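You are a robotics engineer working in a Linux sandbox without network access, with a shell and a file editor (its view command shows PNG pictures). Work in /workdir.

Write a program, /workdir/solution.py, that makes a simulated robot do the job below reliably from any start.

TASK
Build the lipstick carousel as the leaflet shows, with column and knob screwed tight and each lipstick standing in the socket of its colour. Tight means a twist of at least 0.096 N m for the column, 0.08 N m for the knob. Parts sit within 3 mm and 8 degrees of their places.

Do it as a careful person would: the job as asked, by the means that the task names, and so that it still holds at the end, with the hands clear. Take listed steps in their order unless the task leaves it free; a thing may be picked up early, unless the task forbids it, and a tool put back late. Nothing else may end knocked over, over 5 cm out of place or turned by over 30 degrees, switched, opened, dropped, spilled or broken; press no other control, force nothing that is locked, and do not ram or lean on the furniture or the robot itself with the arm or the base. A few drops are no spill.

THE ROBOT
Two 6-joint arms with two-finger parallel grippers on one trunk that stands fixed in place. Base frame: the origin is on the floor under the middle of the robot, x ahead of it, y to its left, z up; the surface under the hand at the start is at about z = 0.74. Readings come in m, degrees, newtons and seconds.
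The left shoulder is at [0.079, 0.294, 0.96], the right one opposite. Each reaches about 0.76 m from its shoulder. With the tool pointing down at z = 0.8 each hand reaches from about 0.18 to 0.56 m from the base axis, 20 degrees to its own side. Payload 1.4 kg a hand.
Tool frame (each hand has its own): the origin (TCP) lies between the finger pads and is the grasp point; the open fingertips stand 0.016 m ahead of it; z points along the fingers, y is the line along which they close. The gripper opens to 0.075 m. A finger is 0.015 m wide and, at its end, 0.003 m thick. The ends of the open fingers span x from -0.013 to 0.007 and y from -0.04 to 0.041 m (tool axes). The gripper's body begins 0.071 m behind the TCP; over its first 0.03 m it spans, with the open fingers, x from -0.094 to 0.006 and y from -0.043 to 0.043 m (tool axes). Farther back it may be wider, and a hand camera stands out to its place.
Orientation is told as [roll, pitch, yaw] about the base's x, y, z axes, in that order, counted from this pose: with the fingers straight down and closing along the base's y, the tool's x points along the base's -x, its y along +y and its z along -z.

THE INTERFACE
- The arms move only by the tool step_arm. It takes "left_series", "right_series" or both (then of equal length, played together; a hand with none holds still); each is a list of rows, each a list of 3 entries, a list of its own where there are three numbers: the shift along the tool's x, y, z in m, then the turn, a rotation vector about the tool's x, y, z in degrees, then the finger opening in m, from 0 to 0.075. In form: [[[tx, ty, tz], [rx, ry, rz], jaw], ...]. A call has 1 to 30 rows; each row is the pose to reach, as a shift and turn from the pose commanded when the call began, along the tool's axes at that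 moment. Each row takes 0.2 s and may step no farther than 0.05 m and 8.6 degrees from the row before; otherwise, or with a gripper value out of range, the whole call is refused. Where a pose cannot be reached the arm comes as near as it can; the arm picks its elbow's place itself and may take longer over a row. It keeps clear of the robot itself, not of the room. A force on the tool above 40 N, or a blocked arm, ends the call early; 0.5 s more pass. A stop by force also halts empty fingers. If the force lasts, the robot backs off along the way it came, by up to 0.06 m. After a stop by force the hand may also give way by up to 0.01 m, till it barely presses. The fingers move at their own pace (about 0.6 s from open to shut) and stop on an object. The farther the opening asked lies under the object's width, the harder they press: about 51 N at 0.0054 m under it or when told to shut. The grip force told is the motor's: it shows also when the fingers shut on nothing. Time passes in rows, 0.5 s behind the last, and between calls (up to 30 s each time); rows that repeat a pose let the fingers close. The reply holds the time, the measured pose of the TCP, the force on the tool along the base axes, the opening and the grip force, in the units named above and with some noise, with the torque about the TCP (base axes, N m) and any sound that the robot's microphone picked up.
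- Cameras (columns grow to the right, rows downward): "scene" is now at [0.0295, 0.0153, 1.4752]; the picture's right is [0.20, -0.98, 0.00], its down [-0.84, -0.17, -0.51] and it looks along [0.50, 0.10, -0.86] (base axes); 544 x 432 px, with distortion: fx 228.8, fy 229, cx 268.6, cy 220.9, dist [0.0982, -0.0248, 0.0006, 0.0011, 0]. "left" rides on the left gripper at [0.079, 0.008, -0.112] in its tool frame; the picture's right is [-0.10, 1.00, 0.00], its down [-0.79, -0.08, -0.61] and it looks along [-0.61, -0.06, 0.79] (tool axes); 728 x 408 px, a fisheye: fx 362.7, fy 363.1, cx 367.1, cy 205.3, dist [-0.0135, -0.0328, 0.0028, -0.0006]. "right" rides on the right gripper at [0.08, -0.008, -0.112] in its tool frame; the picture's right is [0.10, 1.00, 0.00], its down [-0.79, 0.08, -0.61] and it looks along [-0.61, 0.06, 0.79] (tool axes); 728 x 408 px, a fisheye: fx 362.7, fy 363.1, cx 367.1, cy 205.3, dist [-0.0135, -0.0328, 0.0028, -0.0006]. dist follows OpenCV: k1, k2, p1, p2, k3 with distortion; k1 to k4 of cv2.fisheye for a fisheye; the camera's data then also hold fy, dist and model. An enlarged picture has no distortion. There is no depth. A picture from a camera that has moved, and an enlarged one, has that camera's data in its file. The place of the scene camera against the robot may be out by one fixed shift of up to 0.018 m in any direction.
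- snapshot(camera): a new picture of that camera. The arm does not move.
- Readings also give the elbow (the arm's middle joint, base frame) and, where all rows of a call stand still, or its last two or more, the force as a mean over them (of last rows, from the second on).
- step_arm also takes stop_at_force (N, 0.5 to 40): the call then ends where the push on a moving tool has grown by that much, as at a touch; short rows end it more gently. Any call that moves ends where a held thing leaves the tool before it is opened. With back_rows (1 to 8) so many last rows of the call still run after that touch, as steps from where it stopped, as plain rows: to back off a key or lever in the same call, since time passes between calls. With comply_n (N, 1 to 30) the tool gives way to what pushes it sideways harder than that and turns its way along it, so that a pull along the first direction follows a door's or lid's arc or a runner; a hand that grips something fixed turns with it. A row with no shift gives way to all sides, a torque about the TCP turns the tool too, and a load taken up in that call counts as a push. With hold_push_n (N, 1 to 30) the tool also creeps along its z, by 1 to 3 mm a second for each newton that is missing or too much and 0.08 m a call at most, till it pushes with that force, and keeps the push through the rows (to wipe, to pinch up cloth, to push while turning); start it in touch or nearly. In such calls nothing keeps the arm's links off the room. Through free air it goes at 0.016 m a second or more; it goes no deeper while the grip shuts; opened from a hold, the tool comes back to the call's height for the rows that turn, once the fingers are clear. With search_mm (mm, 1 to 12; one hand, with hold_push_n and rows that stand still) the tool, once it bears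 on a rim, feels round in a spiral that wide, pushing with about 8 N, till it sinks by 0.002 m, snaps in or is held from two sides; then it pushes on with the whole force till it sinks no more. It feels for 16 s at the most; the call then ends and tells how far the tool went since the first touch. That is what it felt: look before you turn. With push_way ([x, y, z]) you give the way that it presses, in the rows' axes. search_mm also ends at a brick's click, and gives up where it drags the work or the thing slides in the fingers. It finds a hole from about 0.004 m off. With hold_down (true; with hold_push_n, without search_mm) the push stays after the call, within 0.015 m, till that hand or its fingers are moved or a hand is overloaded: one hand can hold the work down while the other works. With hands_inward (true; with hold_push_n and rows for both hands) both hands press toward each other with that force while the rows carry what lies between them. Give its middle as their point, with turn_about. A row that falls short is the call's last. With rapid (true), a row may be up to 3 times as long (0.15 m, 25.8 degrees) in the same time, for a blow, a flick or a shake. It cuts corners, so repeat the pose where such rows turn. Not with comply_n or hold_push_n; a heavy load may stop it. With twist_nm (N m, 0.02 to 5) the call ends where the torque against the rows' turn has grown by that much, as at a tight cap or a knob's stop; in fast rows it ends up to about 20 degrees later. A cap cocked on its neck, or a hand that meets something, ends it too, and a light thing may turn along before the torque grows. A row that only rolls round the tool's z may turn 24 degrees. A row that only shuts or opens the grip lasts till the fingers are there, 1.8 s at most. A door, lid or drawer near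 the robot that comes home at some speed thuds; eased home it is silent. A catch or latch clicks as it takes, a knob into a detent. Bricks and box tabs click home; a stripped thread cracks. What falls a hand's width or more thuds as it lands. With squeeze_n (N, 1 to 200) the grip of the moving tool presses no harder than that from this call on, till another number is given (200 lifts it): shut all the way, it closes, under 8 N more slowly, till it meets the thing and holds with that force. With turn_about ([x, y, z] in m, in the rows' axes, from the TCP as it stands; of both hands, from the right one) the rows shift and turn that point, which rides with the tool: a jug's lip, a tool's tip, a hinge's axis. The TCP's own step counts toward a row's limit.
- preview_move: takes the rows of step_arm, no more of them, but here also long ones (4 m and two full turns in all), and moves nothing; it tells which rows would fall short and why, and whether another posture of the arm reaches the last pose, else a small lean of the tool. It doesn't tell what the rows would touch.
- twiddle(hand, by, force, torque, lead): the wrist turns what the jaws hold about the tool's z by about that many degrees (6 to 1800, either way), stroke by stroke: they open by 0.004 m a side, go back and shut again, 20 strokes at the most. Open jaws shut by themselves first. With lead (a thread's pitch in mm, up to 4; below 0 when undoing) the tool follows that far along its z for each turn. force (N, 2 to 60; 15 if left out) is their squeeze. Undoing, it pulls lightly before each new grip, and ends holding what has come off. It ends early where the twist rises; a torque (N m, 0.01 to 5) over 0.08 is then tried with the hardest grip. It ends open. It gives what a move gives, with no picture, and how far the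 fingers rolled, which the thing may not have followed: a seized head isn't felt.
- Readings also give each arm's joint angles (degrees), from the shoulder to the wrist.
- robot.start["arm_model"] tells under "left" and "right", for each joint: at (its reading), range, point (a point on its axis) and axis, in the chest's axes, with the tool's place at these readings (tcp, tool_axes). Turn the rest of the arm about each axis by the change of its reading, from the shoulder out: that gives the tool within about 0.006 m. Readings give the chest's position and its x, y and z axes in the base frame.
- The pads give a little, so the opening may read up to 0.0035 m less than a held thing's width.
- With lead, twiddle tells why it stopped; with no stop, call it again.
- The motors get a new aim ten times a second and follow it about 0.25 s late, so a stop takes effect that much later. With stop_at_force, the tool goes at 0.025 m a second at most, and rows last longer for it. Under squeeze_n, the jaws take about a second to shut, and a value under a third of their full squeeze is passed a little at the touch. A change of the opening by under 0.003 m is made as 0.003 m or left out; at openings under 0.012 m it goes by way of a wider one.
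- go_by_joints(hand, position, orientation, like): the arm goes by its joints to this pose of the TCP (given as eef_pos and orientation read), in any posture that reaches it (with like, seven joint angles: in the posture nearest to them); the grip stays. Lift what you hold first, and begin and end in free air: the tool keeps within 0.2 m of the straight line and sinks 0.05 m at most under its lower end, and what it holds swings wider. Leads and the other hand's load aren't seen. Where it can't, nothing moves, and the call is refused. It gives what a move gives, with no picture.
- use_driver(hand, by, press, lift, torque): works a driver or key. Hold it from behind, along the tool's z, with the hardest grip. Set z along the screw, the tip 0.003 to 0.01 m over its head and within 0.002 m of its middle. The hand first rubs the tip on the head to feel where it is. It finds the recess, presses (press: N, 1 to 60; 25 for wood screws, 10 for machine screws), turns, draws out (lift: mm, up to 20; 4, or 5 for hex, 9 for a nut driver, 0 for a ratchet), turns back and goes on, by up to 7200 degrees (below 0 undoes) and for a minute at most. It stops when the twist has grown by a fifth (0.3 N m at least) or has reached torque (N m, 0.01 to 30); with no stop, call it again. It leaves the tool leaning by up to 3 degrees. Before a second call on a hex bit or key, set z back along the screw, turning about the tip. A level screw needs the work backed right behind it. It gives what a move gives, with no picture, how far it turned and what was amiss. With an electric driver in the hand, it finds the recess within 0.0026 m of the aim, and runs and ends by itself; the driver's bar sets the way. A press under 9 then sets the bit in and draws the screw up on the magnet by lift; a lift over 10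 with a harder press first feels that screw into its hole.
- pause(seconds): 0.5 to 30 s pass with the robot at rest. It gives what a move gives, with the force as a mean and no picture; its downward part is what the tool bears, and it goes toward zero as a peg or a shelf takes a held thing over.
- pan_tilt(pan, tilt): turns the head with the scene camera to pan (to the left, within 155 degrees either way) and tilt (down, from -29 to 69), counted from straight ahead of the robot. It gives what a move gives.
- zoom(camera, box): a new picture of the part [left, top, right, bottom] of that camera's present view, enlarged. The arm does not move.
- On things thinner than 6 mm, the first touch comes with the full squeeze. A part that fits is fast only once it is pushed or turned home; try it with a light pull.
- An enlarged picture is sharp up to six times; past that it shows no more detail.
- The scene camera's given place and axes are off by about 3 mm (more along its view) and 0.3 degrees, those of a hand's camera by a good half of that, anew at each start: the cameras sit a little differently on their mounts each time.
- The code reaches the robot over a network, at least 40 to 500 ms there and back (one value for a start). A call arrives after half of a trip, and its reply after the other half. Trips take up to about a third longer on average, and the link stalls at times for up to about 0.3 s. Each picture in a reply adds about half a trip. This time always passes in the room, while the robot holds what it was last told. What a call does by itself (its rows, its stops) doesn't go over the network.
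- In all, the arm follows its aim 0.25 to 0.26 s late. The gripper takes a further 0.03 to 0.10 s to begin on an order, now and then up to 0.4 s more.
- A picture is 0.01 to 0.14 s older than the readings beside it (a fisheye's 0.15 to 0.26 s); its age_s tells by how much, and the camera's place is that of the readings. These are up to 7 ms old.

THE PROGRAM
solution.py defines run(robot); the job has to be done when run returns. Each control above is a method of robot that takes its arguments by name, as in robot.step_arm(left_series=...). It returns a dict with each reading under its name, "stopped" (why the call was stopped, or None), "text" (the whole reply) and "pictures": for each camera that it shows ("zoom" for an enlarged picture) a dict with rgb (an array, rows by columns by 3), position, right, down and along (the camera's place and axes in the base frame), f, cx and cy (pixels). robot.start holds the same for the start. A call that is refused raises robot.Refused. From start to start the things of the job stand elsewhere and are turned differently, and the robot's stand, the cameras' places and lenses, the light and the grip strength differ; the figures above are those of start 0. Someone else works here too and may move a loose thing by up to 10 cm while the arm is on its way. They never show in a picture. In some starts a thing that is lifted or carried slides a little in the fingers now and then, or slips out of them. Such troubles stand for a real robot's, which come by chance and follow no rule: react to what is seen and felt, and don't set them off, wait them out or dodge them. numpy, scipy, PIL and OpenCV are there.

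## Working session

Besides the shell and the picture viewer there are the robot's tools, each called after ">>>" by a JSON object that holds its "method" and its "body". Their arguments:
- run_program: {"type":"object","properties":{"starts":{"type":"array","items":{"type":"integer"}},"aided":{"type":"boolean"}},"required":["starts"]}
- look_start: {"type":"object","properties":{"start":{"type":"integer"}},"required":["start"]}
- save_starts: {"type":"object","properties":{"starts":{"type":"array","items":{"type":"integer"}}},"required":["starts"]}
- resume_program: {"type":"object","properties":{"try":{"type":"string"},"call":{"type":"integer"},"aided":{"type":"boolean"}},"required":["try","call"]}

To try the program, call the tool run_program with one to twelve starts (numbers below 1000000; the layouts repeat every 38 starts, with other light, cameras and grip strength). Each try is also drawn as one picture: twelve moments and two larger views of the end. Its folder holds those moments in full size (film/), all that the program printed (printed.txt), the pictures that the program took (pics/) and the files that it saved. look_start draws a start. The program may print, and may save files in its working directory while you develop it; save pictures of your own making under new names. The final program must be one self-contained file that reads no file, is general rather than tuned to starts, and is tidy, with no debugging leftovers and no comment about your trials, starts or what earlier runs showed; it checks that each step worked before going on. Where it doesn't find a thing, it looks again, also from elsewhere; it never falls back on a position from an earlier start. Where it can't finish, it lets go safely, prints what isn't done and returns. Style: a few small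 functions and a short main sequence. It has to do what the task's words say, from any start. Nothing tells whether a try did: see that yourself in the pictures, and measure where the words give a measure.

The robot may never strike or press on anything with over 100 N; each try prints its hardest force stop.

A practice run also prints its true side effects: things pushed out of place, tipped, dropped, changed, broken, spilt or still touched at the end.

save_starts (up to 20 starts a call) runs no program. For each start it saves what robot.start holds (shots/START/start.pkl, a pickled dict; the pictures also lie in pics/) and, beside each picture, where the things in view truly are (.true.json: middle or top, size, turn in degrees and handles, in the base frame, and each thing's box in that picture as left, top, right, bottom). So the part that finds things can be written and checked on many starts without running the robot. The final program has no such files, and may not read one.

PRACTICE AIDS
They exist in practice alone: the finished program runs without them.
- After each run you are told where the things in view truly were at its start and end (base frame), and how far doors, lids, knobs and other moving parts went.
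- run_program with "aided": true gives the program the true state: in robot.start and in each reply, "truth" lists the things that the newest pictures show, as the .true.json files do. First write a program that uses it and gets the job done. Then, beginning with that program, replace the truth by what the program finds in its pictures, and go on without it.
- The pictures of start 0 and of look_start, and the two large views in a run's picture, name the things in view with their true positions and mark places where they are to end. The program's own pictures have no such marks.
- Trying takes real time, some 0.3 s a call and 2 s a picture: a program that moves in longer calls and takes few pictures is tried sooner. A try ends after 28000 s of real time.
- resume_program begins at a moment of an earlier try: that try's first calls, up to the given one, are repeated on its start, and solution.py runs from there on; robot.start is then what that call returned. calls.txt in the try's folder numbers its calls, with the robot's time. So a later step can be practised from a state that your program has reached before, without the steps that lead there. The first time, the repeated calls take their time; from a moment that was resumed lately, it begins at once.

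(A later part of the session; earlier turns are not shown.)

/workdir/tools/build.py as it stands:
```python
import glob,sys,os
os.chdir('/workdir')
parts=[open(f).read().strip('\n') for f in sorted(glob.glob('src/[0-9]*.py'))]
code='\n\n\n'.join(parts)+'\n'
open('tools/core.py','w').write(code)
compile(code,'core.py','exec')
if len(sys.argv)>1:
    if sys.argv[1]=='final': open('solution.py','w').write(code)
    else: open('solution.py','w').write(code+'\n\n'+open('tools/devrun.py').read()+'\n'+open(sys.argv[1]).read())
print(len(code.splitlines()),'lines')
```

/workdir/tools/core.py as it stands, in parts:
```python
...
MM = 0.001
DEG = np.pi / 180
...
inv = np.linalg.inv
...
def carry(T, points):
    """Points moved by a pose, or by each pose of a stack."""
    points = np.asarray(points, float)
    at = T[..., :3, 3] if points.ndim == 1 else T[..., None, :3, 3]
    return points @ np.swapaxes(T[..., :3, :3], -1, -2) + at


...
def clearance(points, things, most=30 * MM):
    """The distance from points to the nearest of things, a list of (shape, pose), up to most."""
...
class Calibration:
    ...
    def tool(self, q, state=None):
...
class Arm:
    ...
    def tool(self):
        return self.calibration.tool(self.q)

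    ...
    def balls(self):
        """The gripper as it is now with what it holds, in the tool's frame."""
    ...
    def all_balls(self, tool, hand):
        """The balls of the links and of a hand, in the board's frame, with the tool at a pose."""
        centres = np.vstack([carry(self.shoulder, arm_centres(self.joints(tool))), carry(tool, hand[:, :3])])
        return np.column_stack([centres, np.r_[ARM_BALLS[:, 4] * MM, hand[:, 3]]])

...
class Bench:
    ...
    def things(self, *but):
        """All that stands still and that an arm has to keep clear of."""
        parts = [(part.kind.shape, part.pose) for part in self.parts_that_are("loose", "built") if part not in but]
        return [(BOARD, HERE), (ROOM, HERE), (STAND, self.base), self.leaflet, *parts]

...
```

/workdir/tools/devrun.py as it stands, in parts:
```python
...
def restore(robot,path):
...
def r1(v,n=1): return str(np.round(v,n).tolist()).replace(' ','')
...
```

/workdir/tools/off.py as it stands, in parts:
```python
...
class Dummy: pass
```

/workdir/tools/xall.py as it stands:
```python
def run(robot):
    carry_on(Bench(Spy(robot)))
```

```bash
cd /workdir; export PYTHONPATH=$PYTHONPATH:/workdir/tools OMP_NUM_THREADS=1; sed -n 150,185p runs/037_start12/log.txt | cut -c1-220 | grep -v "^ !! take call 77[0-9]\|stopped 77"; cat src/45_kinematics.py src/40_gripper.py; cat runs/037_start12/printed.txt | tail; cat tools/off.py
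```

```text
 take purple lipstick left call 737 merit -0.1 w 19 at [-3.0,0.0,55.0] tilts 13 13 from [-93.0,-111.0,0.0] to [9.0,39.0,111.0] 0
   part 741 [-0.0,0.0,-0.0,0.4,0.0,-0.0] 0.57 l ([0.5, 0.2, 0.4], 0.1, 0)
   grip 752 [0.0,-0.1,0.0,0.2,0.1,-0.0] 0.91/95 rl ([0.4, 0.7, 0.4], 0.2, 0)
   dabs [8.9] [-0.5,-0.5,0.0]
   let go [0.3,0.3,-0.3,0.3,-0.0,-0.9] [-0.0,1.0,1.0]
   part 766 [-0.1,0.2,-0.0,0.1,0.1,-0.5] 0.87 rl ([0.4, 0.6, -0.5], 0.2, 0)
 take brown lipstick left call 766 merit -0.7 w 19 at [-11.0,0.0,44.0] tilts 33 57 from [-131.0,389.0,-2.0] to [-37.0,22.0,111.0] 0
   stopped 769 row 10 (left hand): the arm was blocked
 !! take call 769: the left arm was stopped in row 10 (left hand): the arm was blocked; the commanded pose is now the measured one
 take brown lipstick left call 769 merit -0.7 w 19 at [-11.0,0.0,44.0] tilts 33 57 from [-131.0,389.0,-2.0] to [-37.0,22.0,111.0] 0
 take brown lipstick left call 770 merit -0.7 w 19 at [-11.0,0.0,44.0] tilts 33 57 from [-131.0,389.0,-2.0] to [-37.0,22.0,111.0] 0
 take brown lipstick left call 771 merit -0.7 w 19 at [-11.0,0.0,44.0] tilts 33 57 from [-131.0,389.0,-2.0] to [-37.0,22.0,111.0] 0
 take brown lipstick left call 772 merit -0.7 w 19 at [-11.0,0.0,44.0] tilts 33 57 from [-131.0,389.0,-2.0] to [-37.0,22.0,111.0] 0
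 take brown lipstick left call 773 merit -0.7 w 19 at [-11.0,0.0,44.0] tilts 33 57 from [-131.0,389.0,-2.0] to [-37.0,22.0,111.0] 0
 take brown lipstick left call 774 merit -0.7 w 19 at [-11.0,0.0,44.0] tilts 33 57 from [-131.0,389.0,-2.0] to [-37.0,22.0,111.0] 0
 take brown lipstick left call 775 merit -0.7 w 19 at [-11.0,0.0,44.0] tilts 33 57 from [-131.0,389.0,-2.0] to [-37.0,22.0,111.0] 0
   part 778 [-0.0,-0.0,0.5,-0.6,-0.3,0.0] 0.67 L ([-0.1, -1.1, 0.0], 90.0, 90)
   grip 790 [-0.2,0.4,0.0,-0.9,-0.2,1.0] 0.70/92 rl ([0.4, 0.1, 0.3], 1.0, 1)
   dabs [5.8] [0.2,-0.3,0.0]
   let go [0.1,-0.1,0.4,0.0,0.3,-0.4] [-0.0,-1.0,1.0]
   part 804 [0.1,0.0,-0.0,-0.7,0.1,0.0] 0.92 rl ([0.2, -0.6, 0.0], 0.1, 0)
## 11 check red lipstick call 804 t 1718
   part 814 [0.4,0.1,0.0,-0.0,-0.0,-0.3] 0.84 lll ([0.6, 0.5, -0.3], 0.4, 0)
   part 814 [-0.3,-0.1,-0.0,0.5,-0.4,-0.6] 0.92 lll ([0.3, -0.0, -0.6], 0.3, 0)
# ---------------------------------------------------------------- the arm's geometry

DOWN = spin(Y, np.pi)
SHOULDERS = {"left": shift(0.06, 0.3, 0.96), "right": shift(0.06, -0.3, 0.96)}
AXES = [Z, Y, Y, Y, X, Z]
LINKS = np.array([(0, 0, 0), (20, 0, 0), (0, 0, 264), (245, 0, 60), (0, 0, -74), (0, 0, 0)]) * MM
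WRIST = np.array([-44, 0, -166.3]) * MM
LIMITS = np.array([(-120, 120), (-85, 112), (-66, 81), (-170, -9), (-72, 72), (-110, 110)]) * DEG
# Balls that fill the arm: the link, the place in it and the radius.
ARM_BALLS = np.array([(1, 0, 0, z, 42) for z in (110, 160, 210)] + [(2, 0, 0, 0, 52), (2, 20, 0, 55, 48)]
                     + [(2, x, 0, 60, 36) for x in (70, 115, 160, 205)]
                     + [(3, 0, 0, 0, 42), (3, 35, 0, -35, 36), (3, 45, 0, -74, 38)])


def link_frames(q):
    """The frames of the six links and of the tool, told from the shoulder."""
    frames = [np.eye(4)]
    for joint, (axis, link) in enumerate(zip(AXES, LINKS)):
        frames.append(frames[-1] @ pose(np.multiply.outer(q[..., joint], axis), link))
    return frames[1:] + [frames[-1] @ DOWN @ pose(at=-WRIST)]


def joints_for(T):
    """The joint angles for tool poses told from the shoulder."""
    x, y, z = np.moveaxis(carry(T, WRIST), -1, 0)
    pan = np.arctan2(y, x)
    R = spin(Z, -pan) @ T @ DOWN
    pitch = np.arctan2(R[..., 0, 2], R[..., 2, 2])
    lean = -np.arcsin(np.clip(R[..., 1, 2], -1, 1))
    roll = np.arctan2(R[..., 1, 0], R[..., 1, 1])
    out = np.hypot(x, y) - LINKS[1, 0] - LINKS[4, 2] * np.sin(pitch)
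    up = z - LINKS[4, 2] * np.cos(pitch)
    upper, fore = norm(LINKS[2]), norm(LINKS[3])
    bend = np.arccos(np.clip((out ** 2 + up ** 2 - upper ** 2 - fore ** 2) / (2 * upper * fore), -1, 1))
    shoulder = np.arctan2(out, up) - np.arctan2(fore * np.sin(bend), upper + fore * np.cos(bend))
    elbow = bend - np.arctan2(LINKS[3, 0], LINKS[3, 2])
    return np.stack([pan, shoulder, elbow, pitch - shoulder - elbow, lean, roll], -1)


def joint_room(q):
    """How far the joint that is nearest to its limit is from it; below 0 beyond it."""
    return np.minimum(q - LIMITS[:, 0], LIMITS[:, 1] - q).min(-1)


def arm_centres(q):
    """Where the middles of the arm's balls are, told from the shoulder."""
    frames = link_frames(q)
    return np.stack([carry(frames[ball[0]], ball[1:4] * MM) for ball in ARM_BALLS], -2)


class Calibration:
    """A Kalman filter that learns where a tool truly is for given readings of the motors.

    Its state: six joint offsets, the sag of three joints, the first joint's play, and twists of
    the shoulder, of the tool and of a small rest that changes as the arm moves on.
    """

    DOUBT = np.r_[np.r_[[1.0] * 3, [2.5] * 3, [0.6] * 3, 0.03, [0.4] * 3] * DEG, [12 * MM] * 3,
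                  [0.08 * DEG] * 3, 1 * MM, 1 * MM, 3 * MM, [0.09 * DEG] * 3, [0.55 * MM] * 3]
    PLAY = 0.1 * DEG

    def __init__(self, shoulder):
        self.shoulder, self.state, self.doubt = shoulder, np.zeros(28), np.diag(self.DOUBT ** 2)
        self.play = 0.0

    def tool(self, q, state=None):
        state = self.state if state is None else state
        offsets, sag, play, base, tool, rest = np.split(state, [6, 9, 10, 16, 22], -1)
        out = np.stack([norm(T[..., :2, 3], axis=-1) for T in link_frames(q)], -1)
        q = q + offsets
        q[..., 1:4] += sag * (out[..., 6:] - out[..., 1:4]) / 0.3
        q[..., 0] -= (self.PLAY + play[..., 0]) * self.play
        T = nudge(self.shoulder, base) @ link_frames(q)[-1] @ pose(tool[..., :3], tool[..., 3:])
        return nudge(T, rest)

    def reading_for(self, T, rounds=6):
        """The poses, told from the shoulder, that the motors read when the tool is truly at T."""
        reading = inv(self.shoulder) @ T
        for _ in range(rounds):
            q = joints_for(reading)
            reading = link_frames(q)[-1] @ inv(self.tool(q)) @ T
        return reading

    def slope(self, q):
        return gap(self.tool(q), self.tool(q, self.state + 1e-5 * np.eye(28))).T / 1e-5

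    def tool_doubt(self, q):
        slope = self.slope(q)
        return slope @ self.doubt @ slope.T

    def moved(self, way):
        """Takes note that the joints went through these angles."""
        steps = np.diff(way, axis=0)
        for turn in steps[:, 0]:
            self.play = np.clip(self.play + turn / self.PLAY, -1, 1)
        kept = np.r_[np.ones(22), np.full(6, np.exp(-0.05 - norm(steps, axis=1).sum() / 0.8))]
        self.doubt = np.outer(kept, kept) * self.doubt + np.diag((1 - kept ** 2) * self.DOUBT ** 2)
        self.state = kept * self.state

    def learn(self, q, seen, info):
        """Takes in a pose of the tool that a picture gave, with what it tells about each twist."""
        before = self.state
        for _ in range(3):
            slope = self.slope(q)
            gain = self.doubt @ slope.T @ np.linalg.solve(info @ slope @ self.doubt @ slope.T + np.eye(6), info)
            self.state = before + gain @ (gap(self.tool(q), seen) + slope @ (self.state - before))
        self.doubt = self.doubt - gain @ slope @ self.doubt
        self.doubt = (self.doubt + self.doubt.T) / 2
# ---------------------------------------------------------------- the gripper's shape

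OPEN = 75 * MM
TIP = 16 * MM
# A finger in slices, in millimetres: the tool's z, its x from and to, and its thickness.
FINGER = np.array([(16, -6, 6, 2.7), (-12, -31, 6, 7.5), (-43, -58, 6, 20.5), (-60, -94, 6, 26), (-80, -94, 6, 29)])


def gripper_outlines(opening):
    """Sets of points in the tool's frame whose convex hulls cover the gripper."""
    outlines = [grid([-94, -40, 8], np.linspace(-45, 45, 7), [-64, -95]) * MM]
    for side in (-1, 1):
        rings = [grid([low, high], [0, thick], [z]) * MM for z, low, high, thick in FINGER]
        rings = [(ring + opening / 2 * Y) * [1, side, 1] for ring in rings]
        outlines += [np.vstack([a, (a + b) / 2, b]) for a, b in zip(rings, rings[1:])]
    return outlines


def gripper_balls(opening):
    """Balls that fill the gripper and its camera, in the tool's frame."""
    balls = []
    for z in (14.5, 9, 3, -4, -12, -21, -31, -42, -54, -66):
        low, high, thick = (np.interp(-z, -FINGER[:, 0], column) for column in FINGER.T[1:])
        for x in np.linspace(low + thick / 2, high - thick / 2, int(2 + (high - low - thick) / (4 + thick / 2))):
            balls += [(x, side * (opening / MM + thick) / 2, z, thick / 2) for side in (-1, 1)]
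    wide = max(43, opening / MM / 2 + 30) - 14
    balls += [(x, y, -81, 15) for x, y in grid(np.linspace(-81, -6, 5), np.linspace(-wide, wide, 5))]
    balls += [(x, side * (opening / MM / 2 + 14), z, 8) for x, z in ((-72, -57), (-86, -63)) for side in (-1, 1)]
    balls += [(-44, 0, z, 33) for z in (-110, -135, -165)]
    balls += [(x, 0, -126, 18) for x in (0, 22, 44, 66)] + [(87, 0, -123, 25)]
    return np.array(balls) * MM


def gripper_corners(opening):
    """The few of those balls that stand out farthest."""
    balls = gripper_balls(opening)
    return balls[np.unique((balls[:, :3] @ unit(grid([-1, -0.3, 0.3, 1], [-0.3, 0.3], [0.3, 1])).T + balls[:, 3:]).argmax(0))]


def hand_view(picture, tool, mount, opening, cast):
    """The view of a hand's camera, with the gripper masked out."""
    view = View(picture, tool @ mount, cast)
    view.mask([carry(tool, points) for points in gripper_outlines(opening)], int(2 + picture["f"] / 150), 1)
    view.fence = np.r_[tool[:3, 0], tool[:3, 0] @ tool[:3, 3] + 7 * MM]
    return view


def true_mount(pictures, mount):
    """The camera's place on the gripper, corrected by the outline of the wide open fingers."""
    outline = Shape()
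    for side in (-1, 1):
        for start, end, out in (((6, 40.4, 13), (6, 44.4, -9), Y), ((6, 46.7, -16), (6, 58.8, -45), Y),
                                ((-9, 37.2, 12), (-50, 39.65, -34), -Y), ((4, 37.7, 16), (-4, 37.6, 16), -Y)):
            outline.line(np.multiply(start, (1, side, 1)), np.multiply(end, (1, side, 1)), side * out, "dark")
    views = [View(picture, mount) for picture in pictures]
    fit = Fit(outline, np.eye(4), spread(0.17 * DEG, 2 * MM), views, reach=4 * MM)
    return inv(fit.pose) @ mount if fit.share > 0.5 else mount
done ['divider [45.0,-5.0,59.0] t6', 'divider [-46.0,0.0,59.0] t6'] foot [-1.0,-1.0]
# offline access to checkpoints
import os,sys
sys.path.insert(0,'/workdir/tools')
from core import *
os.makedirs('/tmp/w',exist_ok=True); os.chdir('/tmp/w')
exec(open('/workdir/tools/devrun.py').read())
class Dummy: pass
```

```bash
cd /workdir; cat src/25_parts.py src/55_grips.py; sed -n 1,172p src/20_shapes.py
```

```text
# ---------------------------------------------------------------- the kit, in millimetres

TABLE = -12 * MM
HOLDERS = [(66, -108), (66, -160), (66, -212), (8, -108), (8, -160)]
PEGS = [(-62, -108), (-62, -190)]
RACK = [(48, 88), (48, 118), (48, 148), (48, 178)]


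def make_board():
    """The board with its holders, pegs and rack, and the rim of the foot where that belongs."""
    s = Shape().box((-99.3, -389.3, -12), (99.3, 389.3, 0))
    for sign in (-1, 1):
        for level, way in ((-1, Z), (-9, -Z)):
            s.flank((sign * 98.6, -385, level), (sign * 98.6, 385, level), 1, "board", [sign * X, way])
            s.flank((-95, sign * 388.5, level), (95, sign * 388.5, level), 1, "board", [sign * Y, way])
    s.rim(59.8, 14, "bright", outline=1).rim(60.1, 13.7, "bright", outline=-1)
    for at in HOLDERS:
        s.tube(14.8, 0, 7.5, 10.8, at).rim(14.8, 7.8, "bright", at).rim(-10.75, 7.9, "bright", at)
    for at in PEGS:
        s.tube(4.5, 0, 8, at=at).rim(4.5, 8.3, "bright", at)
    for x, y in RACK:
        for sign in (-1, 1):
            s.box((x - 20, y + sign * 2, 0), (x + 20, y + sign * 5, 12))
    return s


def beyond_board(x, y):
    return np.maximum(np.abs(x) - 0.1, np.abs(y) - 0.39)


BOARD = make_board()
ROOM = (Shape().box((-235, -600, -200), (600, 600, -12)).box((-900, -800, -200), (800, -585, 900))
        .box((-900, 660, -200), (800, 800, 900)).box((570, -800, -200), (800, 800, 900)))
STAND = (Shape().box((-80, -422, 795), (167, 422, 860)).tube(35, 850, 1600, at=(-35, 0))
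         .tube(45, 850, 975, at=(60, 300)).tube(45, 850, 975, at=(60, -300)))


def make_foot():
    s = Shape().tube(59.8, 0, 13.7).tube(5, 12, 66)
    return s.rim(59.8, 14, "bright", outline=1).rim(60.1, 13.7, "bright", outline=-1)


def make_ring():
    return Shape().tube(23.9, 0, 7.7, 5.8).rim(23.9, 7.7, "bright").rim(-5.6, 7.7, "bright")


def make_lower_tier():
    s = Shape().tube(77.5, 0, 5, 5.6).tube(77, 0, 19.6, 74.8).tube(13.8, 0, 29.3, 5.6)
    s.rim(77.2, 19.9, "bright").rim(-74.3, 19.9, "bright").rim(78.1, 2, "bright", outline=-1)
    s.rim(13.9, 29.4, "bright").rim(-5.4, 29.5, "bright")
    for way in circle(4):
        for side in np.outer((-1, 1), np.cross(Z, way)):
            s.box(16.8 * way + 2 * side, 73.2 * way + 4.8 * side + 14.6 * Z)
            for off, out in ((1.85, -side), (5, side)):
                s.line(22 * way + off * side + 14.9 * Z, 68 * way + off * side + 14.9 * Z, out, "bright")
    return s


SOCKETS = 42 * circle(5)[:, :2]


def make_upper_tier():
    s = Shape().tube(57.8, 0, 4.5, 5.6).tube(12.3, 0, 23.5, 5.6)
    s.rim(58, 4.7, "bright", outline=1).rim(58, 3.5, "bright", outline=-1)
    s.rim(12.4, 23.6, "any").rim(-5.4, 23.6, "bright")
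    for at in SOCKETS:
        s.tube(13.4, 0, 21.3, 10.8, at)
        for side, level in ((1, 21.6), (-1, 19.5)):
            s.rim(13.7, level, "vivid", at, side).rim(-10.2, level, "vivid", at, side)
    return s


def make_divider():
    s = Shape().box((-25, -1.5, 0), (25, 1.5, 60))
    for y in (-1.5, 1.5):
        for sign in (-1, 1):
            s.line((-22, y, 30 + sign * 30), (22, y, 30 + sign * 30), sign * Z + Y * y, "any")
            s.line((sign * 25, y, 3), (sign * 25, y, 57), sign * X + Y * y, "any")
    for x, z in grid([-25, 25], [0, 60]):
        s.line((x, -1, z), (x, 1, z), unit(np.array([x, 0, z - 30])), "rose")
    return s


def make_column():
    s = Shape().bar(12.4, 0, 50, "gold").rim(-5.3, 0, "any")
    return s.tube(5, 0, 86).flank((0, 0, 53), (0, 0, 84), 4.9, "gold").rim(4.8, 85.5, "gold", outline=1)


def make_knob():
    s = Shape().tube(13.3, 11.5, 24.2).tube(6, 0, 27).tube(9.6, 0, 16).dome(13.7, 23.2, 27.4, "gold")
    s.flank((0, 0, 13), (0, 0, 23), 13.6, "gold").flank((0, 0, 1), (0, 0, 7), 9.8, "gold")
    s.rim(13.7, 11.7, "gold", outline=-1).rim(13.8, 24.8, "any", outline=-1)
    return s.rim(10, 0, "any").rim(-5.45, 0, "any")


def make_lipstick(colour):
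    s = Shape().tube(9.7, 0, 72).rim(9.8, 0.5, colour, outline=-1).rim(9.3, 71, colour, outline=1)
    s.flank((0, 0, 2), (0, 0, 18), 9.7, colour).flank((0, 0, 29), (0, 0, 70), 9.55, colour)
    return s.band(10, 19.8, 26.5, colour)


def make_leaflet():
    """The sheet, from the middle of its lower edge, with the wedge that it lies on."""
    s = Shape().box((-8, -211, -200), (297, 211, 0)).line((0, -205, 0), (0, 205, 0), -X, "white")
    for sign in (-1, 1):
        s.line((5, sign * 210, 0), (290, sign * 210, 0), sign * Y, "white")
    return s


LEAFLET = make_leaflet()
SLOPE = shift(z=-6 * MM) @ spin(Y, -60 * DEG)
# ---------------------------------------------------------------- choosing grips

SPARE = 12 * MM
BACK = shift(z=-50 * MM)
LIFT = 35 * MM
NO_WAY = -np.inf
# Where a part may be pinched, in millimetres and degrees: the width there, from and to which
# height, from and to which turn round its axis, how far beside the axis and at how much tilt.
HOLDS = {
    "ring": [(48, 0, 8, 0, 0, 0, 50)],
    "lower": [(28, 15, 29.5, 0, 90, 0, 50)],
    "divider": [(3, 25, 60, 0, 0, 14, 70), (50, 8, 60, 90, 90, 0, 110), (3, 8, 28, 0, 0, 18, 130)],
    "column": [(25, 8, 50, 0, 0, 0, 130), (10, 52, 85, 0, 0, 0, 130)],
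    "upper": [(25, 6, 23.5, 0, 72, 0, 50)],
    "knob": [(27, 11.5, 24.3, 0, 0, 0, 180), (19.6, 0, 8, 0, 0, 0, 180)],
    "lipstick": [(19.4, 27, 72, 0, 0, 0, 130), (19.8, 0, 20, 0, 0, 0, 180)],
}
GRIP = np.dtype([("tool", float, (4, 4)), ("width", float), ("merit", float)])


def liking(value, least, ample, weight=1):
    """0 where a value is ample, falling as it gets less, and NO_WAY below the least."""
    return np.where(value < least, NO_WAY, weight * np.log(np.clip(value, least, ample) / ample))


def pad_contact(tools, low, high):
    """The length of the z axis between two heights that lies well within the pads."""
    x, _, z = np.moveaxis(carry(inv(tools), np.outer(np.linspace(low, high, 80), Z)), -1, 0) / MM
    slant = np.interp(-z, -FINGER[:, 0], FINGER[:, 1])
    return ((z < 15.5) & (z > -12) & (x < 4.5) & (x > slant + 1.5)).mean(-1) * (high - low)


@functools.cache
def grips_for(kind, count=1500):
    """Many ways to pinch a part: poses of the tool in the part's frame, with their merits."""
    found, draw = [], functools.partial(RANDOM.uniform, size=count)
    for width, low, high, first, last, aside, tilt in next(HOLDS[word] for word in kind.name.split() if word in HOLDS):
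        tools = (spin(Z, draw(first, last) * DEG) @ shift(z=draw(low, high) * MM) @ DOWN
                 @ spin(Y, draw(-tilt, tilt) * DEG) @ shift(draw(-1.5, 2.5) * MM, 0, draw(-13, -3) * MM))
        contact = pad_contact(tools, low * MM, high * MM)
        tools = shift(draw(-aside, aside) * MM) @ tools
        itself, width = [(kind.shape, HERE)], width * MM
        shut = room_for(gripper_balls(width + 2 * MM), tools, itself, 3 * MM)
        opened = np.minimum(*(room_for(gripper_balls(width + SPARE), tools @ shift(z=-back * MM), itself, 5 * MM)
                              for back in (0, 15)))
        grips = np.zeros(count, GRIP)
        grips["tool"], grips["width"] = tools, width
        sight = np.hypot(*unit(carry(tools, [0.08, 0, -0.112]) - tools[:, :3, 3])[:, :2].T)
        grips["merit"] = (liking(sight + 0.15, 0, 0.55, 0.5) + liking(contact, 3.5 * MM, min(high - low - 2, 16) * MM, 2)
                          + liking(opened, 1.5 * MM, 4.5 * MM) - 0.7 * len(found))
        found.append(grips[(grips["merit"] > NO_WAY) & (shut > 0.4 * MM)])
    return np.concatenate(found)


def passing_grips():
    """Ways to pinch a divider that leave its top to the other hand; for one that lies flat, with the very tips."""
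    height, tilt = grid([11, 16, 21], range(-120, -59, 10)).T
    tips = np.zeros(len(tilt), GRIP)
    tips["tool"] = spin(Z, 90 * DEG) @ shift(z=height * MM) @ DOWN @ spin(Y, tilt * DEG) @ shift(z=-16.5 * MM)
    tips["width"], tips["merit"] = 50 * MM, -3 - np.abs(tilt + 90) / 15
    grips = grips_for(DIVIDER)
    return np.concatenate([tips, grips[(grips["tool"][:, 2, 3] < 25 * MM) & (grips["tool"][:, 2, 2] > -0.5)]])


class Access:
    """How well an arm can have each grip on a part at each of some places: merits[grip, place].

    The open hand has to come and go along its fingers, and the shut one by the rise from above.
    At first only the reach and the hand's corners are tested.
    """

    def __init__(self, arm, grips, places, things, rise):
        self.arm, self.grips, self.places, self.things, self.rise = arm, grips, places, things, rise
        tools = places @ grips["tool"][:, None]
        slant = np.arccos(np.clip(-tools[..., 2, 2], -1, 1))
        self.merits = np.where(slant < 100 * DEG, -0.5 * slant ** 2, NO_WAY)
        left = self.merits > NO_WAY
        for way in self.ways(tools[left])[::2]:
            self.merits[left] += liking(joint_room(arm.joints(way)), 1.5 * DEG, 12 * DEG, 0.4)
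        for width in set(grips["width"]):
            left = (self.merits > NO_WAY) & (grips["width"] == width)[:, None]
            self.merits[left] += liking(room_for(gripper_corners(width + SPARE), tools[left], things, 3 * MM), 0.4 * MM, 3 * MM, 0.5)

    def ways(self, tools):
        return np.stack([tools, tools @ shift(z=-22 * MM), tools @ BACK,
                         shift(z=self.rise / 2) @ tools, shift(z=self.rise) @ tools])

    def confirm(self, bonus, batch=500):
        """Tests in full the pairs that promise most, given a bonus for each grip; drops the rest."""
        promise = self.merits + bonus[:, None] + RANDOM.uniform(0, 1, self.merits.shape)
        order = np.argsort(-promise, None)[:min((promise > NO_WAY).sum(), 8 * batch)]
        confirmed = np.full(self.merits.shape, NO_WAY)
        for start in range(0, len(order), batch):
            grip, place = np.unravel_index(order[start:start + batch], promise.shape)
            for width in set(self.grips["width"][grip]):
                g, p = (index[self.grips["width"][grip] == width] for index in (grip, place))
                confirmed[g, p] = self.merits[g, p] + self.test(self.places[p] @ self.grips["tool"][g], width)
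            if (confirmed > NO_WAY).sum() > batch / 3:
                break
        self.merits = confirmed

    def test(self, tools, width):
        balls, ways = gripper_balls(width + SPARE), self.ways(tools)
        merits, left = np.full(len(tools), NO_WAY), np.arange(len(tools))
        fingers, body = 9.0, 9.0
        for way in ways:
            fingers = np.minimum(fingers, room_for(balls[balls[:, 2] > -25 * MM], way[left], self.things, 4 * MM))
            body = np.minimum(body, self.arm.room(way[left], self.things, balls[balls[:, 2] <= -25 * MM], 15 * MM))
            good = (fingers > 0.4 * MM) & (body > 3 * MM)
            left, fingers, body = left[good], fingers[good], body[good]
        merits[left] = (liking(fingers, 0.4 * MM, 4 * MM, 0.5) + liking(body, 3 * MM, 15 * MM)
                        + liking(self.arm.reach(ways[::2, left]).min(0), 1 * DEG, 14 * DEG, 0.6))
        return merits


Move = collections.namedtuple("Move", "merit arm grip start goal")


def moves(arm, grips, starts, goals, things, rise):
    """The best way for an arm to bring a part to each goal that it can, best first.

    starts are the poses that all stand for the part as it lies.
    """
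    take = Access(arm, grips, starts, things, LIFT)
    keep = take.merits.max(1) > NO_WAY
    if not keep.any():
        return []
    take.grips, take.merits = grips[keep], take.merits[keep]
    put = Access(arm, take.grips, goals, things, rise)
    take.confirm(take.grips["merit"] + put.merits.max(1))
    put.confirm(take.grips["merit"] + take.merits.max(1))
    merits = put.merits + (take.grips["merit"] + take.merits.max(1))[:, None]
    found = [Move(merits[grip, goal], arm, take.grips[grip], take.places[take.merits[grip].argmax()], goals[goal])
             for goal, grip in enumerate(merits.argmax(0)) if merits[grip, goal] > NO_WAY]
    return sorted(found, key=lambda move: -move.merit)
# ---------------------------------------------------------------- shapes

class Shape:
    """A rigid thing: solids for clearance and hiding, and the edges by which pictures show it.

    The methods that build it take millimetres. Each edge names the colour on its inner side.
    """

    def __init__(self):
        self.tubes, self.boxes, self.balls = np.zeros((0, 6)), np.zeros((0, 6)), np.zeros((0, 4))
        self.rims, self.domes, self.flanks, self.bands, self.lines = [], [], [], [], []
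        self.low, self.high = np.zeros(3), np.zeros(3)

    def reach_to(self, low, high):
        self.low, self.high = np.minimum(self.low, low), np.maximum(self.high, high)
        return self

    def tube(self, outer, low, high, inner=None, at=(0, 0)):
        inner = -outer if inner is None else inner
        row = [*at, (outer + inner) / 2, (outer - inner) / 2, (high + low) / 2, (high - low) / 2]
        self.tubes = np.vstack([self.tubes, np.array(row) * MM])
        return self.reach_to(np.r_[np.subtract(at, outer), low] * MM, np.r_[np.add(at, outer), high] * MM)

    def box(self, low, high):
        low, high = np.minimum(low, high) * MM, np.maximum(low, high) * MM
        self.boxes = np.vstack([self.boxes, np.r_[high + low, high - low] / 2])
        return self.reach_to(low, high)

    def of_balls(self, balls):
        """Rows of x, y, z and radius, in metres."""
        self.balls = balls
        self.low, self.high = (balls[:, :3] - balls[:, 3:]).min(0), (balls[:, :3] + balls[:, 3:]).max(0)
        return self

    def rim(self, radius, height, colour, at=(0, 0), outline=False):
        """A level circle. With a radius below 0 it rims a hole; outline keeps only the far side
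        (1) or the near side (-1)."""
        self.rims.append((np.r_[at, height] * MM, radius * MM, colour, outline))
        return self

    def dome(self, radius, low, high, colour):
        """The outline of the upper half of an ellipsoid."""
        self.domes.append((low * MM * Z, np.array([radius, radius, high - low]) * MM, colour))
        return self

    def flank(self, start, end, radius, colour, side=None):
        """The two sides of a round bar as the eye sees them, or only the one toward side."""
        self.flanks.append((np.array(start) * MM, np.array(end) * MM, radius * MM, colour, side))
        return self

    def line(self, start, end, out, colour):
        self.lines.append((np.array(start) * MM, np.array(end) * MM, np.array(out, float), colour))
        return self

    def band(self, radius, low, high, colour):
        """The two edges of a band round a bar of this colour."""
        self.bands += [(radius * MM, low * MM, Z, colour), (radius * MM, high * MM, -Z, colour)]
        return self

    def bar(self, radius, low, high, colour, bevel=0.8):
        """An upright round bar with its whole outline."""
        self.tube(radius, low, high).flank((0, 0, low + 2), (0, 0, high - 2), radius, colour)
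        return self.rim(radius, low + bevel, colour, outline=-1).rim(radius, high - bevel, colour, outline=1)

    def distance(self, points):
        """How far points in the shape's own frame lie outside it."""
        p = points.astype(np.float32)[..., None, :]
        best = np.full(points.shape[:-1], 9.0, np.float32)
        if len(self.tubes):
            x, y, middle, wall, level, height = self.tubes.T.astype(np.float32)
            a = np.abs(np.hypot(p[..., 0] - x, p[..., 1] - y) - middle) - wall
            b = np.abs(p[..., 2] - level) - height
            best = np.where((a > 0) & (b > 0), np.hypot(a, b), np.maximum(a, b)).min(-1)
        if len(self.boxes):
            boxes = self.boxes.astype(np.float32)
            a, b, c = (np.abs(p[..., i] - boxes[:, i]) - boxes[:, i + 3] for i in range(3))
            out = np.sqrt(np.maximum(a, 0) ** 2 + np.maximum(b, 0) ** 2 + np.maximum(c, 0) ** 2)
            best = np.minimum(best, (out + np.minimum(np.maximum(np.maximum(a, b), c), 0)).min(-1))
        if len(self.balls):
            best = np.minimum(best, (cdist(points, self.balls[:, :3]) - self.balls[:, 3]).min(-1))
        return best

    def skin(self):
        """Points on the outside, as balls of no size."""
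        points = []
        for x, y, middle, wall, level, height in self.tubes:
            round_it = (middle + wall) * circle(int(8 + (middle + wall) / (2.5 * MM))) + [x, y, level]
            points += [round_it + z * Z for z in np.linspace(-height, height, 2 + int(height / (8 * MM)))]
        for box in self.boxes:
            points.append(box[:3] + grid(*(np.linspace(-a, a, 2 + int(a / (8 * MM))) for a in box[3:])))
        return np.pad(np.vstack(points), ((0, 0), (0, 1)))

    def edges(self, eye, pitch):
        """Points on the edges, about pitch apart, with directions along and out, and colours."""
        found = []

        def stretch(start, end, out, colour):
            count = int(np.clip(norm(end - start) / pitch, 3, 110))
            points = start + np.outer((np.arange(count) + 0.5) / count, end - start)
            found.append((points, np.tile(unit(end - start), (count, 1)), np.tile(out, (count, 1)), colour))

        for middle, radius, colour, outline in self.rims:
            out = circle(int(np.clip(2 * np.pi * abs(radius) / pitch, 12, 140)))
            if outline:
                facing = ((eye - middle - radius * out) * out).sum(1) > 0
                out = out[facing == (outline * (eye[2] - middle[2]) < 0)]
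            found.append((middle + abs(radius) * out, np.cross(Z, out), np.sign(radius) * out, colour))
        for middle, scale, colour in self.domes:
            toward = (eye - middle) / scale
            cos = 1 / max(norm(toward), 1)
            ball = carry(frame(toward, cos * unit(toward)), np.sqrt(1 - cos ** 2) * circle(int(7 * scale[0] / pitch) + 9))
            ball = ball[ball[:, 2] > 0]
            out = unit(ball / scale)
            found.append((middle + scale * ball, unit(np.cross(out, eye - middle - scale * ball)), out, colour))
        for start, end, radius, colour, side in self.flanks:
            along = unit(end - start)
            toward = eye - start - ((eye - start) @ along) * along
            cos = radius / max(norm(toward), radius)
            if cos < 1:
                for sign in (-1, 1):
                    out = cos * unit(toward) + sign * np.sqrt(1 - cos ** 2) * np.cross(along, unit(toward))
                    if side is None or min(out @ np.transpose(side)) > 0:
                        stretch(start + radius * out, end + radius * out, out, colour)
        for radius, level, out, colour in self.bands:
            front = circle(40)[circle(40) @ unit(eye * [1, 1, 0]) > 0.5]
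            found.append((radius * front + level * Z, np.cross(Z, front), np.tile(out, (len(front), 1)), colour))
        for line in self.lines:
            stretch(*line)
        colours = np.concatenate([np.full(len(edge[0]), edge[3], object) for edge in found])
        return *(np.vstack([edge[i] for edge in found]) for i in range(3)), colours


def bounds(shape, T):
    middle, half = carry(T, (shape.high + shape.low) / 2), np.abs(T[:3, :3]) @ (shape.high - shape.low) / 2
    return middle - half, middle + half


def nearby(points, things, reach):
    """Those of the things that come within reach of the box round the points."""
    low, high = points.min(0) - reach, points.max(0) + reach
    return [thing for thing in things for a, b in [bounds(*thing)] if (a < high).all() and (b > low).all()]


def clearance(points, things, most=30 * MM):
    """The distance from points to the nearest of things, a list of (shape, pose), up to most."""
    flat = points.reshape(-1, 3).astype(np.float32)
    best = np.broadcast_to(most, points.shape[:-1]).astype(np.float32).reshape(-1)
    columns = np.ascontiguousarray(flat.T)
    for shape, T in things:
        low, high = np.float32(bounds(shape, T))[..., None]
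        near = np.flatnonzero(((columns + best > low) & (columns - best < high)).all(0))
        if len(near):
            best[near] = np.minimum(best[near], shape.distance((flat[near] - T[:3, 3]) @ T[:3, :3]))
    return best.reshape(points.shape[:-1])


def room_for(balls, poses, things, most=30 * MM):
    """For each pose of a set of balls, how far the set stays clear of things."""
    return (clearance(carry(poses, balls[:, :3]), things, most + balls[:, 3]) - balls[:, 3]).min(-1)


RAY = np.r_[1.5, 2.3, 3.2, 4.5, 6, 8, np.arange(10, 40, 2.5), np.geomspace(40, 400, 45)] * MM


def in_sight(eye, points, things):
    """Which of the points the eye can see past things."""
    if not len(points):
        return np.zeros(0, bool)
    steps = np.minimum(RAY, norm(eye - points, axis=1)[:, None])
    rays = points[:, None] + steps[..., None] * unit(eye - points)[:, None]
    width = np.maximum(steps - 40 * MM, 0) / 100
    return (clearance(rays, nearby(rays[:, [0, -1]].reshape(-1, 3), things, 0), width + 1 * MM) >= width).all(1)
```

```bash
cd /workdir; export PYTHONPATH=$PYTHONPATH:/workdir/tools OMP_NUM_THREADS=1; python tools/build.py tools/xall.py >/dev/null; cat > /tmp/a.py <<'E'
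from off import *
for n in (766,769,770,771,772,773,774,775):
    b=restore(Dummy(),f'/workdir/runs/037_start12/cp_{n}.pkl')
    a=b.arms[0]
    print(n,r1(a.q/DEG),r1(a.tool[:3,3]/MM,0))
    if n in(770,774):
        B=a.all_balls(a.tool,a.balls())
        print(r1(B[:12]/MM,0))
        print('base',r1(carry(inv(b.base),B[:12,:3])/MM,0))
        for k,t in enumerate(b.things()):
            c=(clearance(B[:,:3],[t],.3)-B[:,3])
            if c.min()<.06: print(k,r1(c.min()/MM),c.argmin())
        print(b.base, b.leaflet[1])
E
python /tmp/a.py; ls runs/037_start12/film; ls runs/037_start12/pics | tail -8
```

```text
766 [-23.7,29.0,-18.5,-22.1,-0.7,-2.6] [-1.0,47.0,211.0]
769 [48.8,39.8,0.1,-24.8,-19.0,37.4] [-98.0,403.0,94.0]
770 [49.5,39.8,1.0,-24.8,-19.6,38.4] [-102.0,402.0,92.0]
[[-313.0,278.0,292.0,42.0],[-293.0,302.0,330.0,42.0],[-272.0,326.0,369.0,42.0],[-250.0,353.0,411.0,52.0],[-217.0,392.0,439.0,48.0],[-191.0,423.0,410.0,36.0],[-169.0,449.0,381.0,36.0],[-147.0,475.0,352.0,36.0],[-125.0,501.0,323.0,36.0],[-105.0,524.0,297.0,42.0],[-89.0,543.0,254.0,36.0],[-90.0,543.0,213.0,38.0]]
base [[118.0,369.0,1045.0],[139.0,393.0,1084.0],[159.0,417.0,1122.0],[181.0,443.0,1164.0],[214.0,482.0,1193.0],[241.0,514.0,1164.0],[263.0,540.0,1135.0],[285.0,566.0,1105.0],[307.0,592.0,1076.0],[327.0,615.0,1050.0],[343.0,634.0,1007.0],[342.0,633.0,967.0]]
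2 41.1 0
[[ 1.   -0.    0.   -0.43]
 [ 0.    1.    0.   -0.09]
 [ 0.    0.    1.   -0.75]
 [ 0.    0.    0.    1.  ]] [[ 0.49 -0.2  -0.85  0.18]
 [ 0.1   0.98 -0.17 -0.13]
 [ 0.87 -0.    0.5  -0.01]
 [ 0.    0.    0.    1.  ]]
771 [49.8,39.9,1.8,-24.8,-19.8,39.3] [-105.0,400.0,90.0]
772 [50.2,39.9,2.3,-24.4,-20.4,40.3] [-107.0,398.0,91.0]
773 [50.5,39.9,2.8,-24.3,-20.5,40.7] [-109.0,397.0,90.0]
774 [50.8,39.9,3.2,-24.2,-20.7,41.1] [-111.0,396.0,90.0]
[[-315.0,279.0,292.0,42.0],[-295.0,304.0,330.0,42.0],[-275.0,329.0,369.0,42.0],[-253.0,356.0,410.0,52.0],[-221.0,396.0,437.0,48.0],[-196.0,427.0,407.0,36.0],[-175.0,453.0,376.0,36.0],[-154.0,479.0,346.0,36.0],[-133.0,505.0,315.0,36.0],[-115.0,527.0,288.0,42.0],[-101.0,545.0,244.0,36.0],[-103.0,543.0,204.0,38.0]]
base [[117.0,370.0,1045.0],[136.0,395.0,1083.0],[156.0,419.0,1122.0],[178.0,446.0,1164.0],[211.0,487.0,1191.0],[236.0,518.0,1160.0],[257.0,543.0,1130.0],[277.0,569.0,1099.0],[298.0,595.0,1069.0],[317.0,618.0,1042.0],[331.0,635.0,997.0],[329.0,633.0,957.0]]
2 41.1 0
[[ 1.   -0.    0.   -0.43]
 [ 0.    1.    0.   -0.09]
 [ 0.    0.    1.   -0.75]
 [ 0.    0.    0.    1.  ]] [[ 0.49 -0.2  -0.85  0.18]
 [ 0.1   0.98 -0.17 -0.13]
 [ 0.87 -0.    0.5  -0.01]
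 [ 0.    0.    0.    1.  ]]
775 [51.4,39.8,4.2,-24.9,-21.5,42.1] [-112.0,395.0,88.0]
00_0s.png
01_51s.png
02_93s.png
03_198s.png
04_275s.png
05_430s.png
06_595s.png
07_863s.png
08_1016s.png
09_1257s.png
10_1479s.png
11_1744s.png
865_left.json
865_left.png
870_left.json
870_left.png
873_left.json
873_left.png
876_left.json
876_left.png
```

```bash
cd /workdir; ls shots/12 shots/12/pics; python -c "
import cv2,numpy as np
a=cv2.imread('runs/037_start12/film/11_1744s.png'); print(a.shape)
b=cv2.imread('runs/037_start12/film.png'); print(b.shape)
"
```

```text
shots/12:
pics
start.pkl

shots/12/pics:
000_left.json
000_left.png
000_left.true.json
000_right.json
000_right.png
000_right.true.json
000_scene.json
000_scene.png
000_scene.true.json
(400, 640, 3)
(1000, 1280, 3)
```

View /workdir/runs/037_start12/film.png

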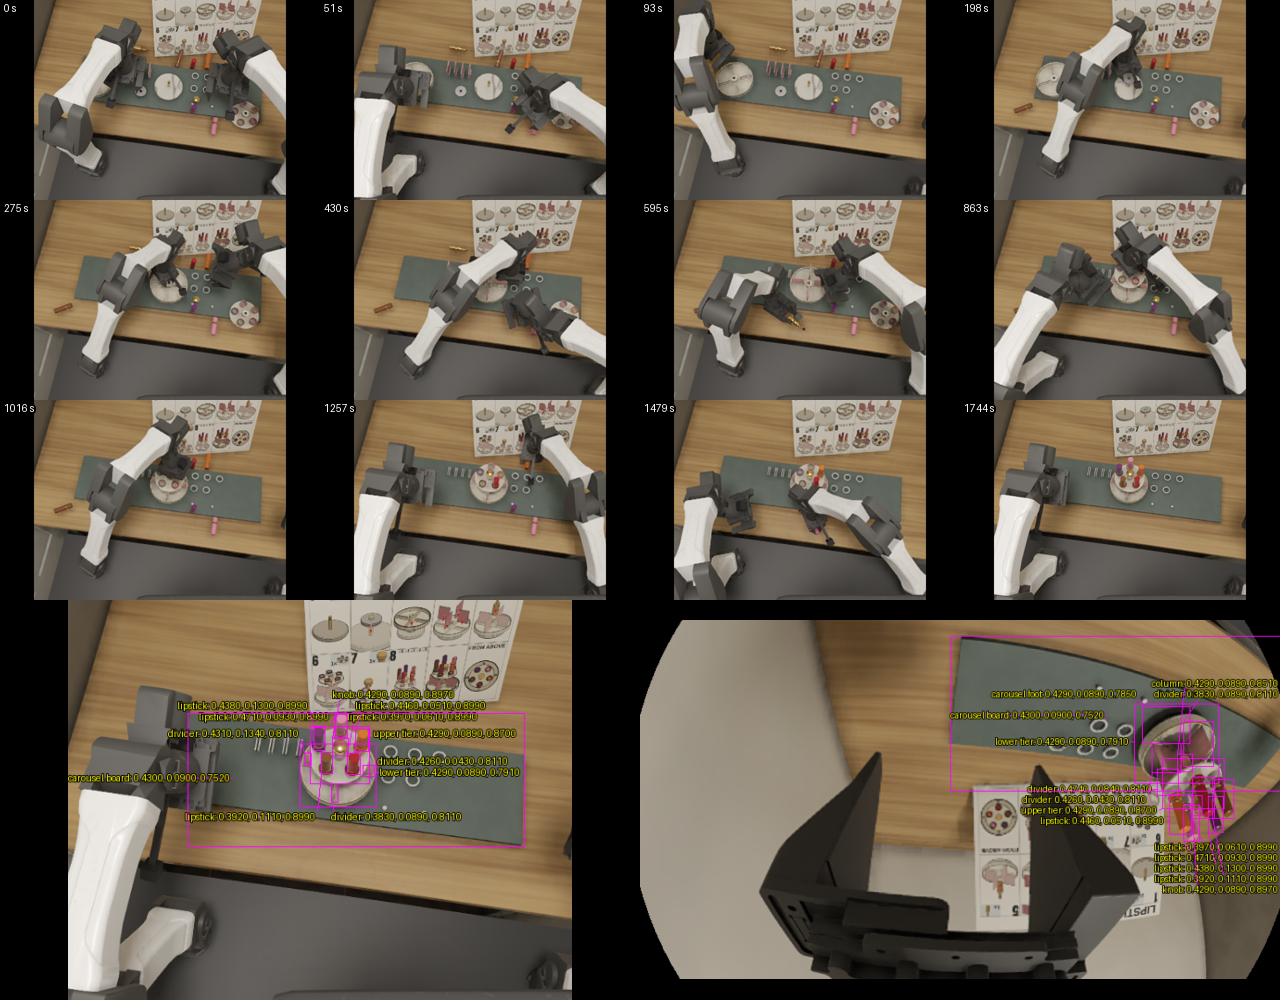

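```bash
cd /workdir; python -c "
import cv2,numpy as np
ims=[]
for k in range(20):
    a=cv2.imread(f'shots/{k}/pics/000_scene.png'); a=cv2.resize(a,(380,302)); cv2.putText(a,str(k),(5,25),0,1,(0,255,0),2); ims.append(a)
cv2.imwrite('view/a.png',np.vstack([np.hstack(ims[i:i+5]) for i in range(0,20,5)]))
"
```

```text
(no output)
```

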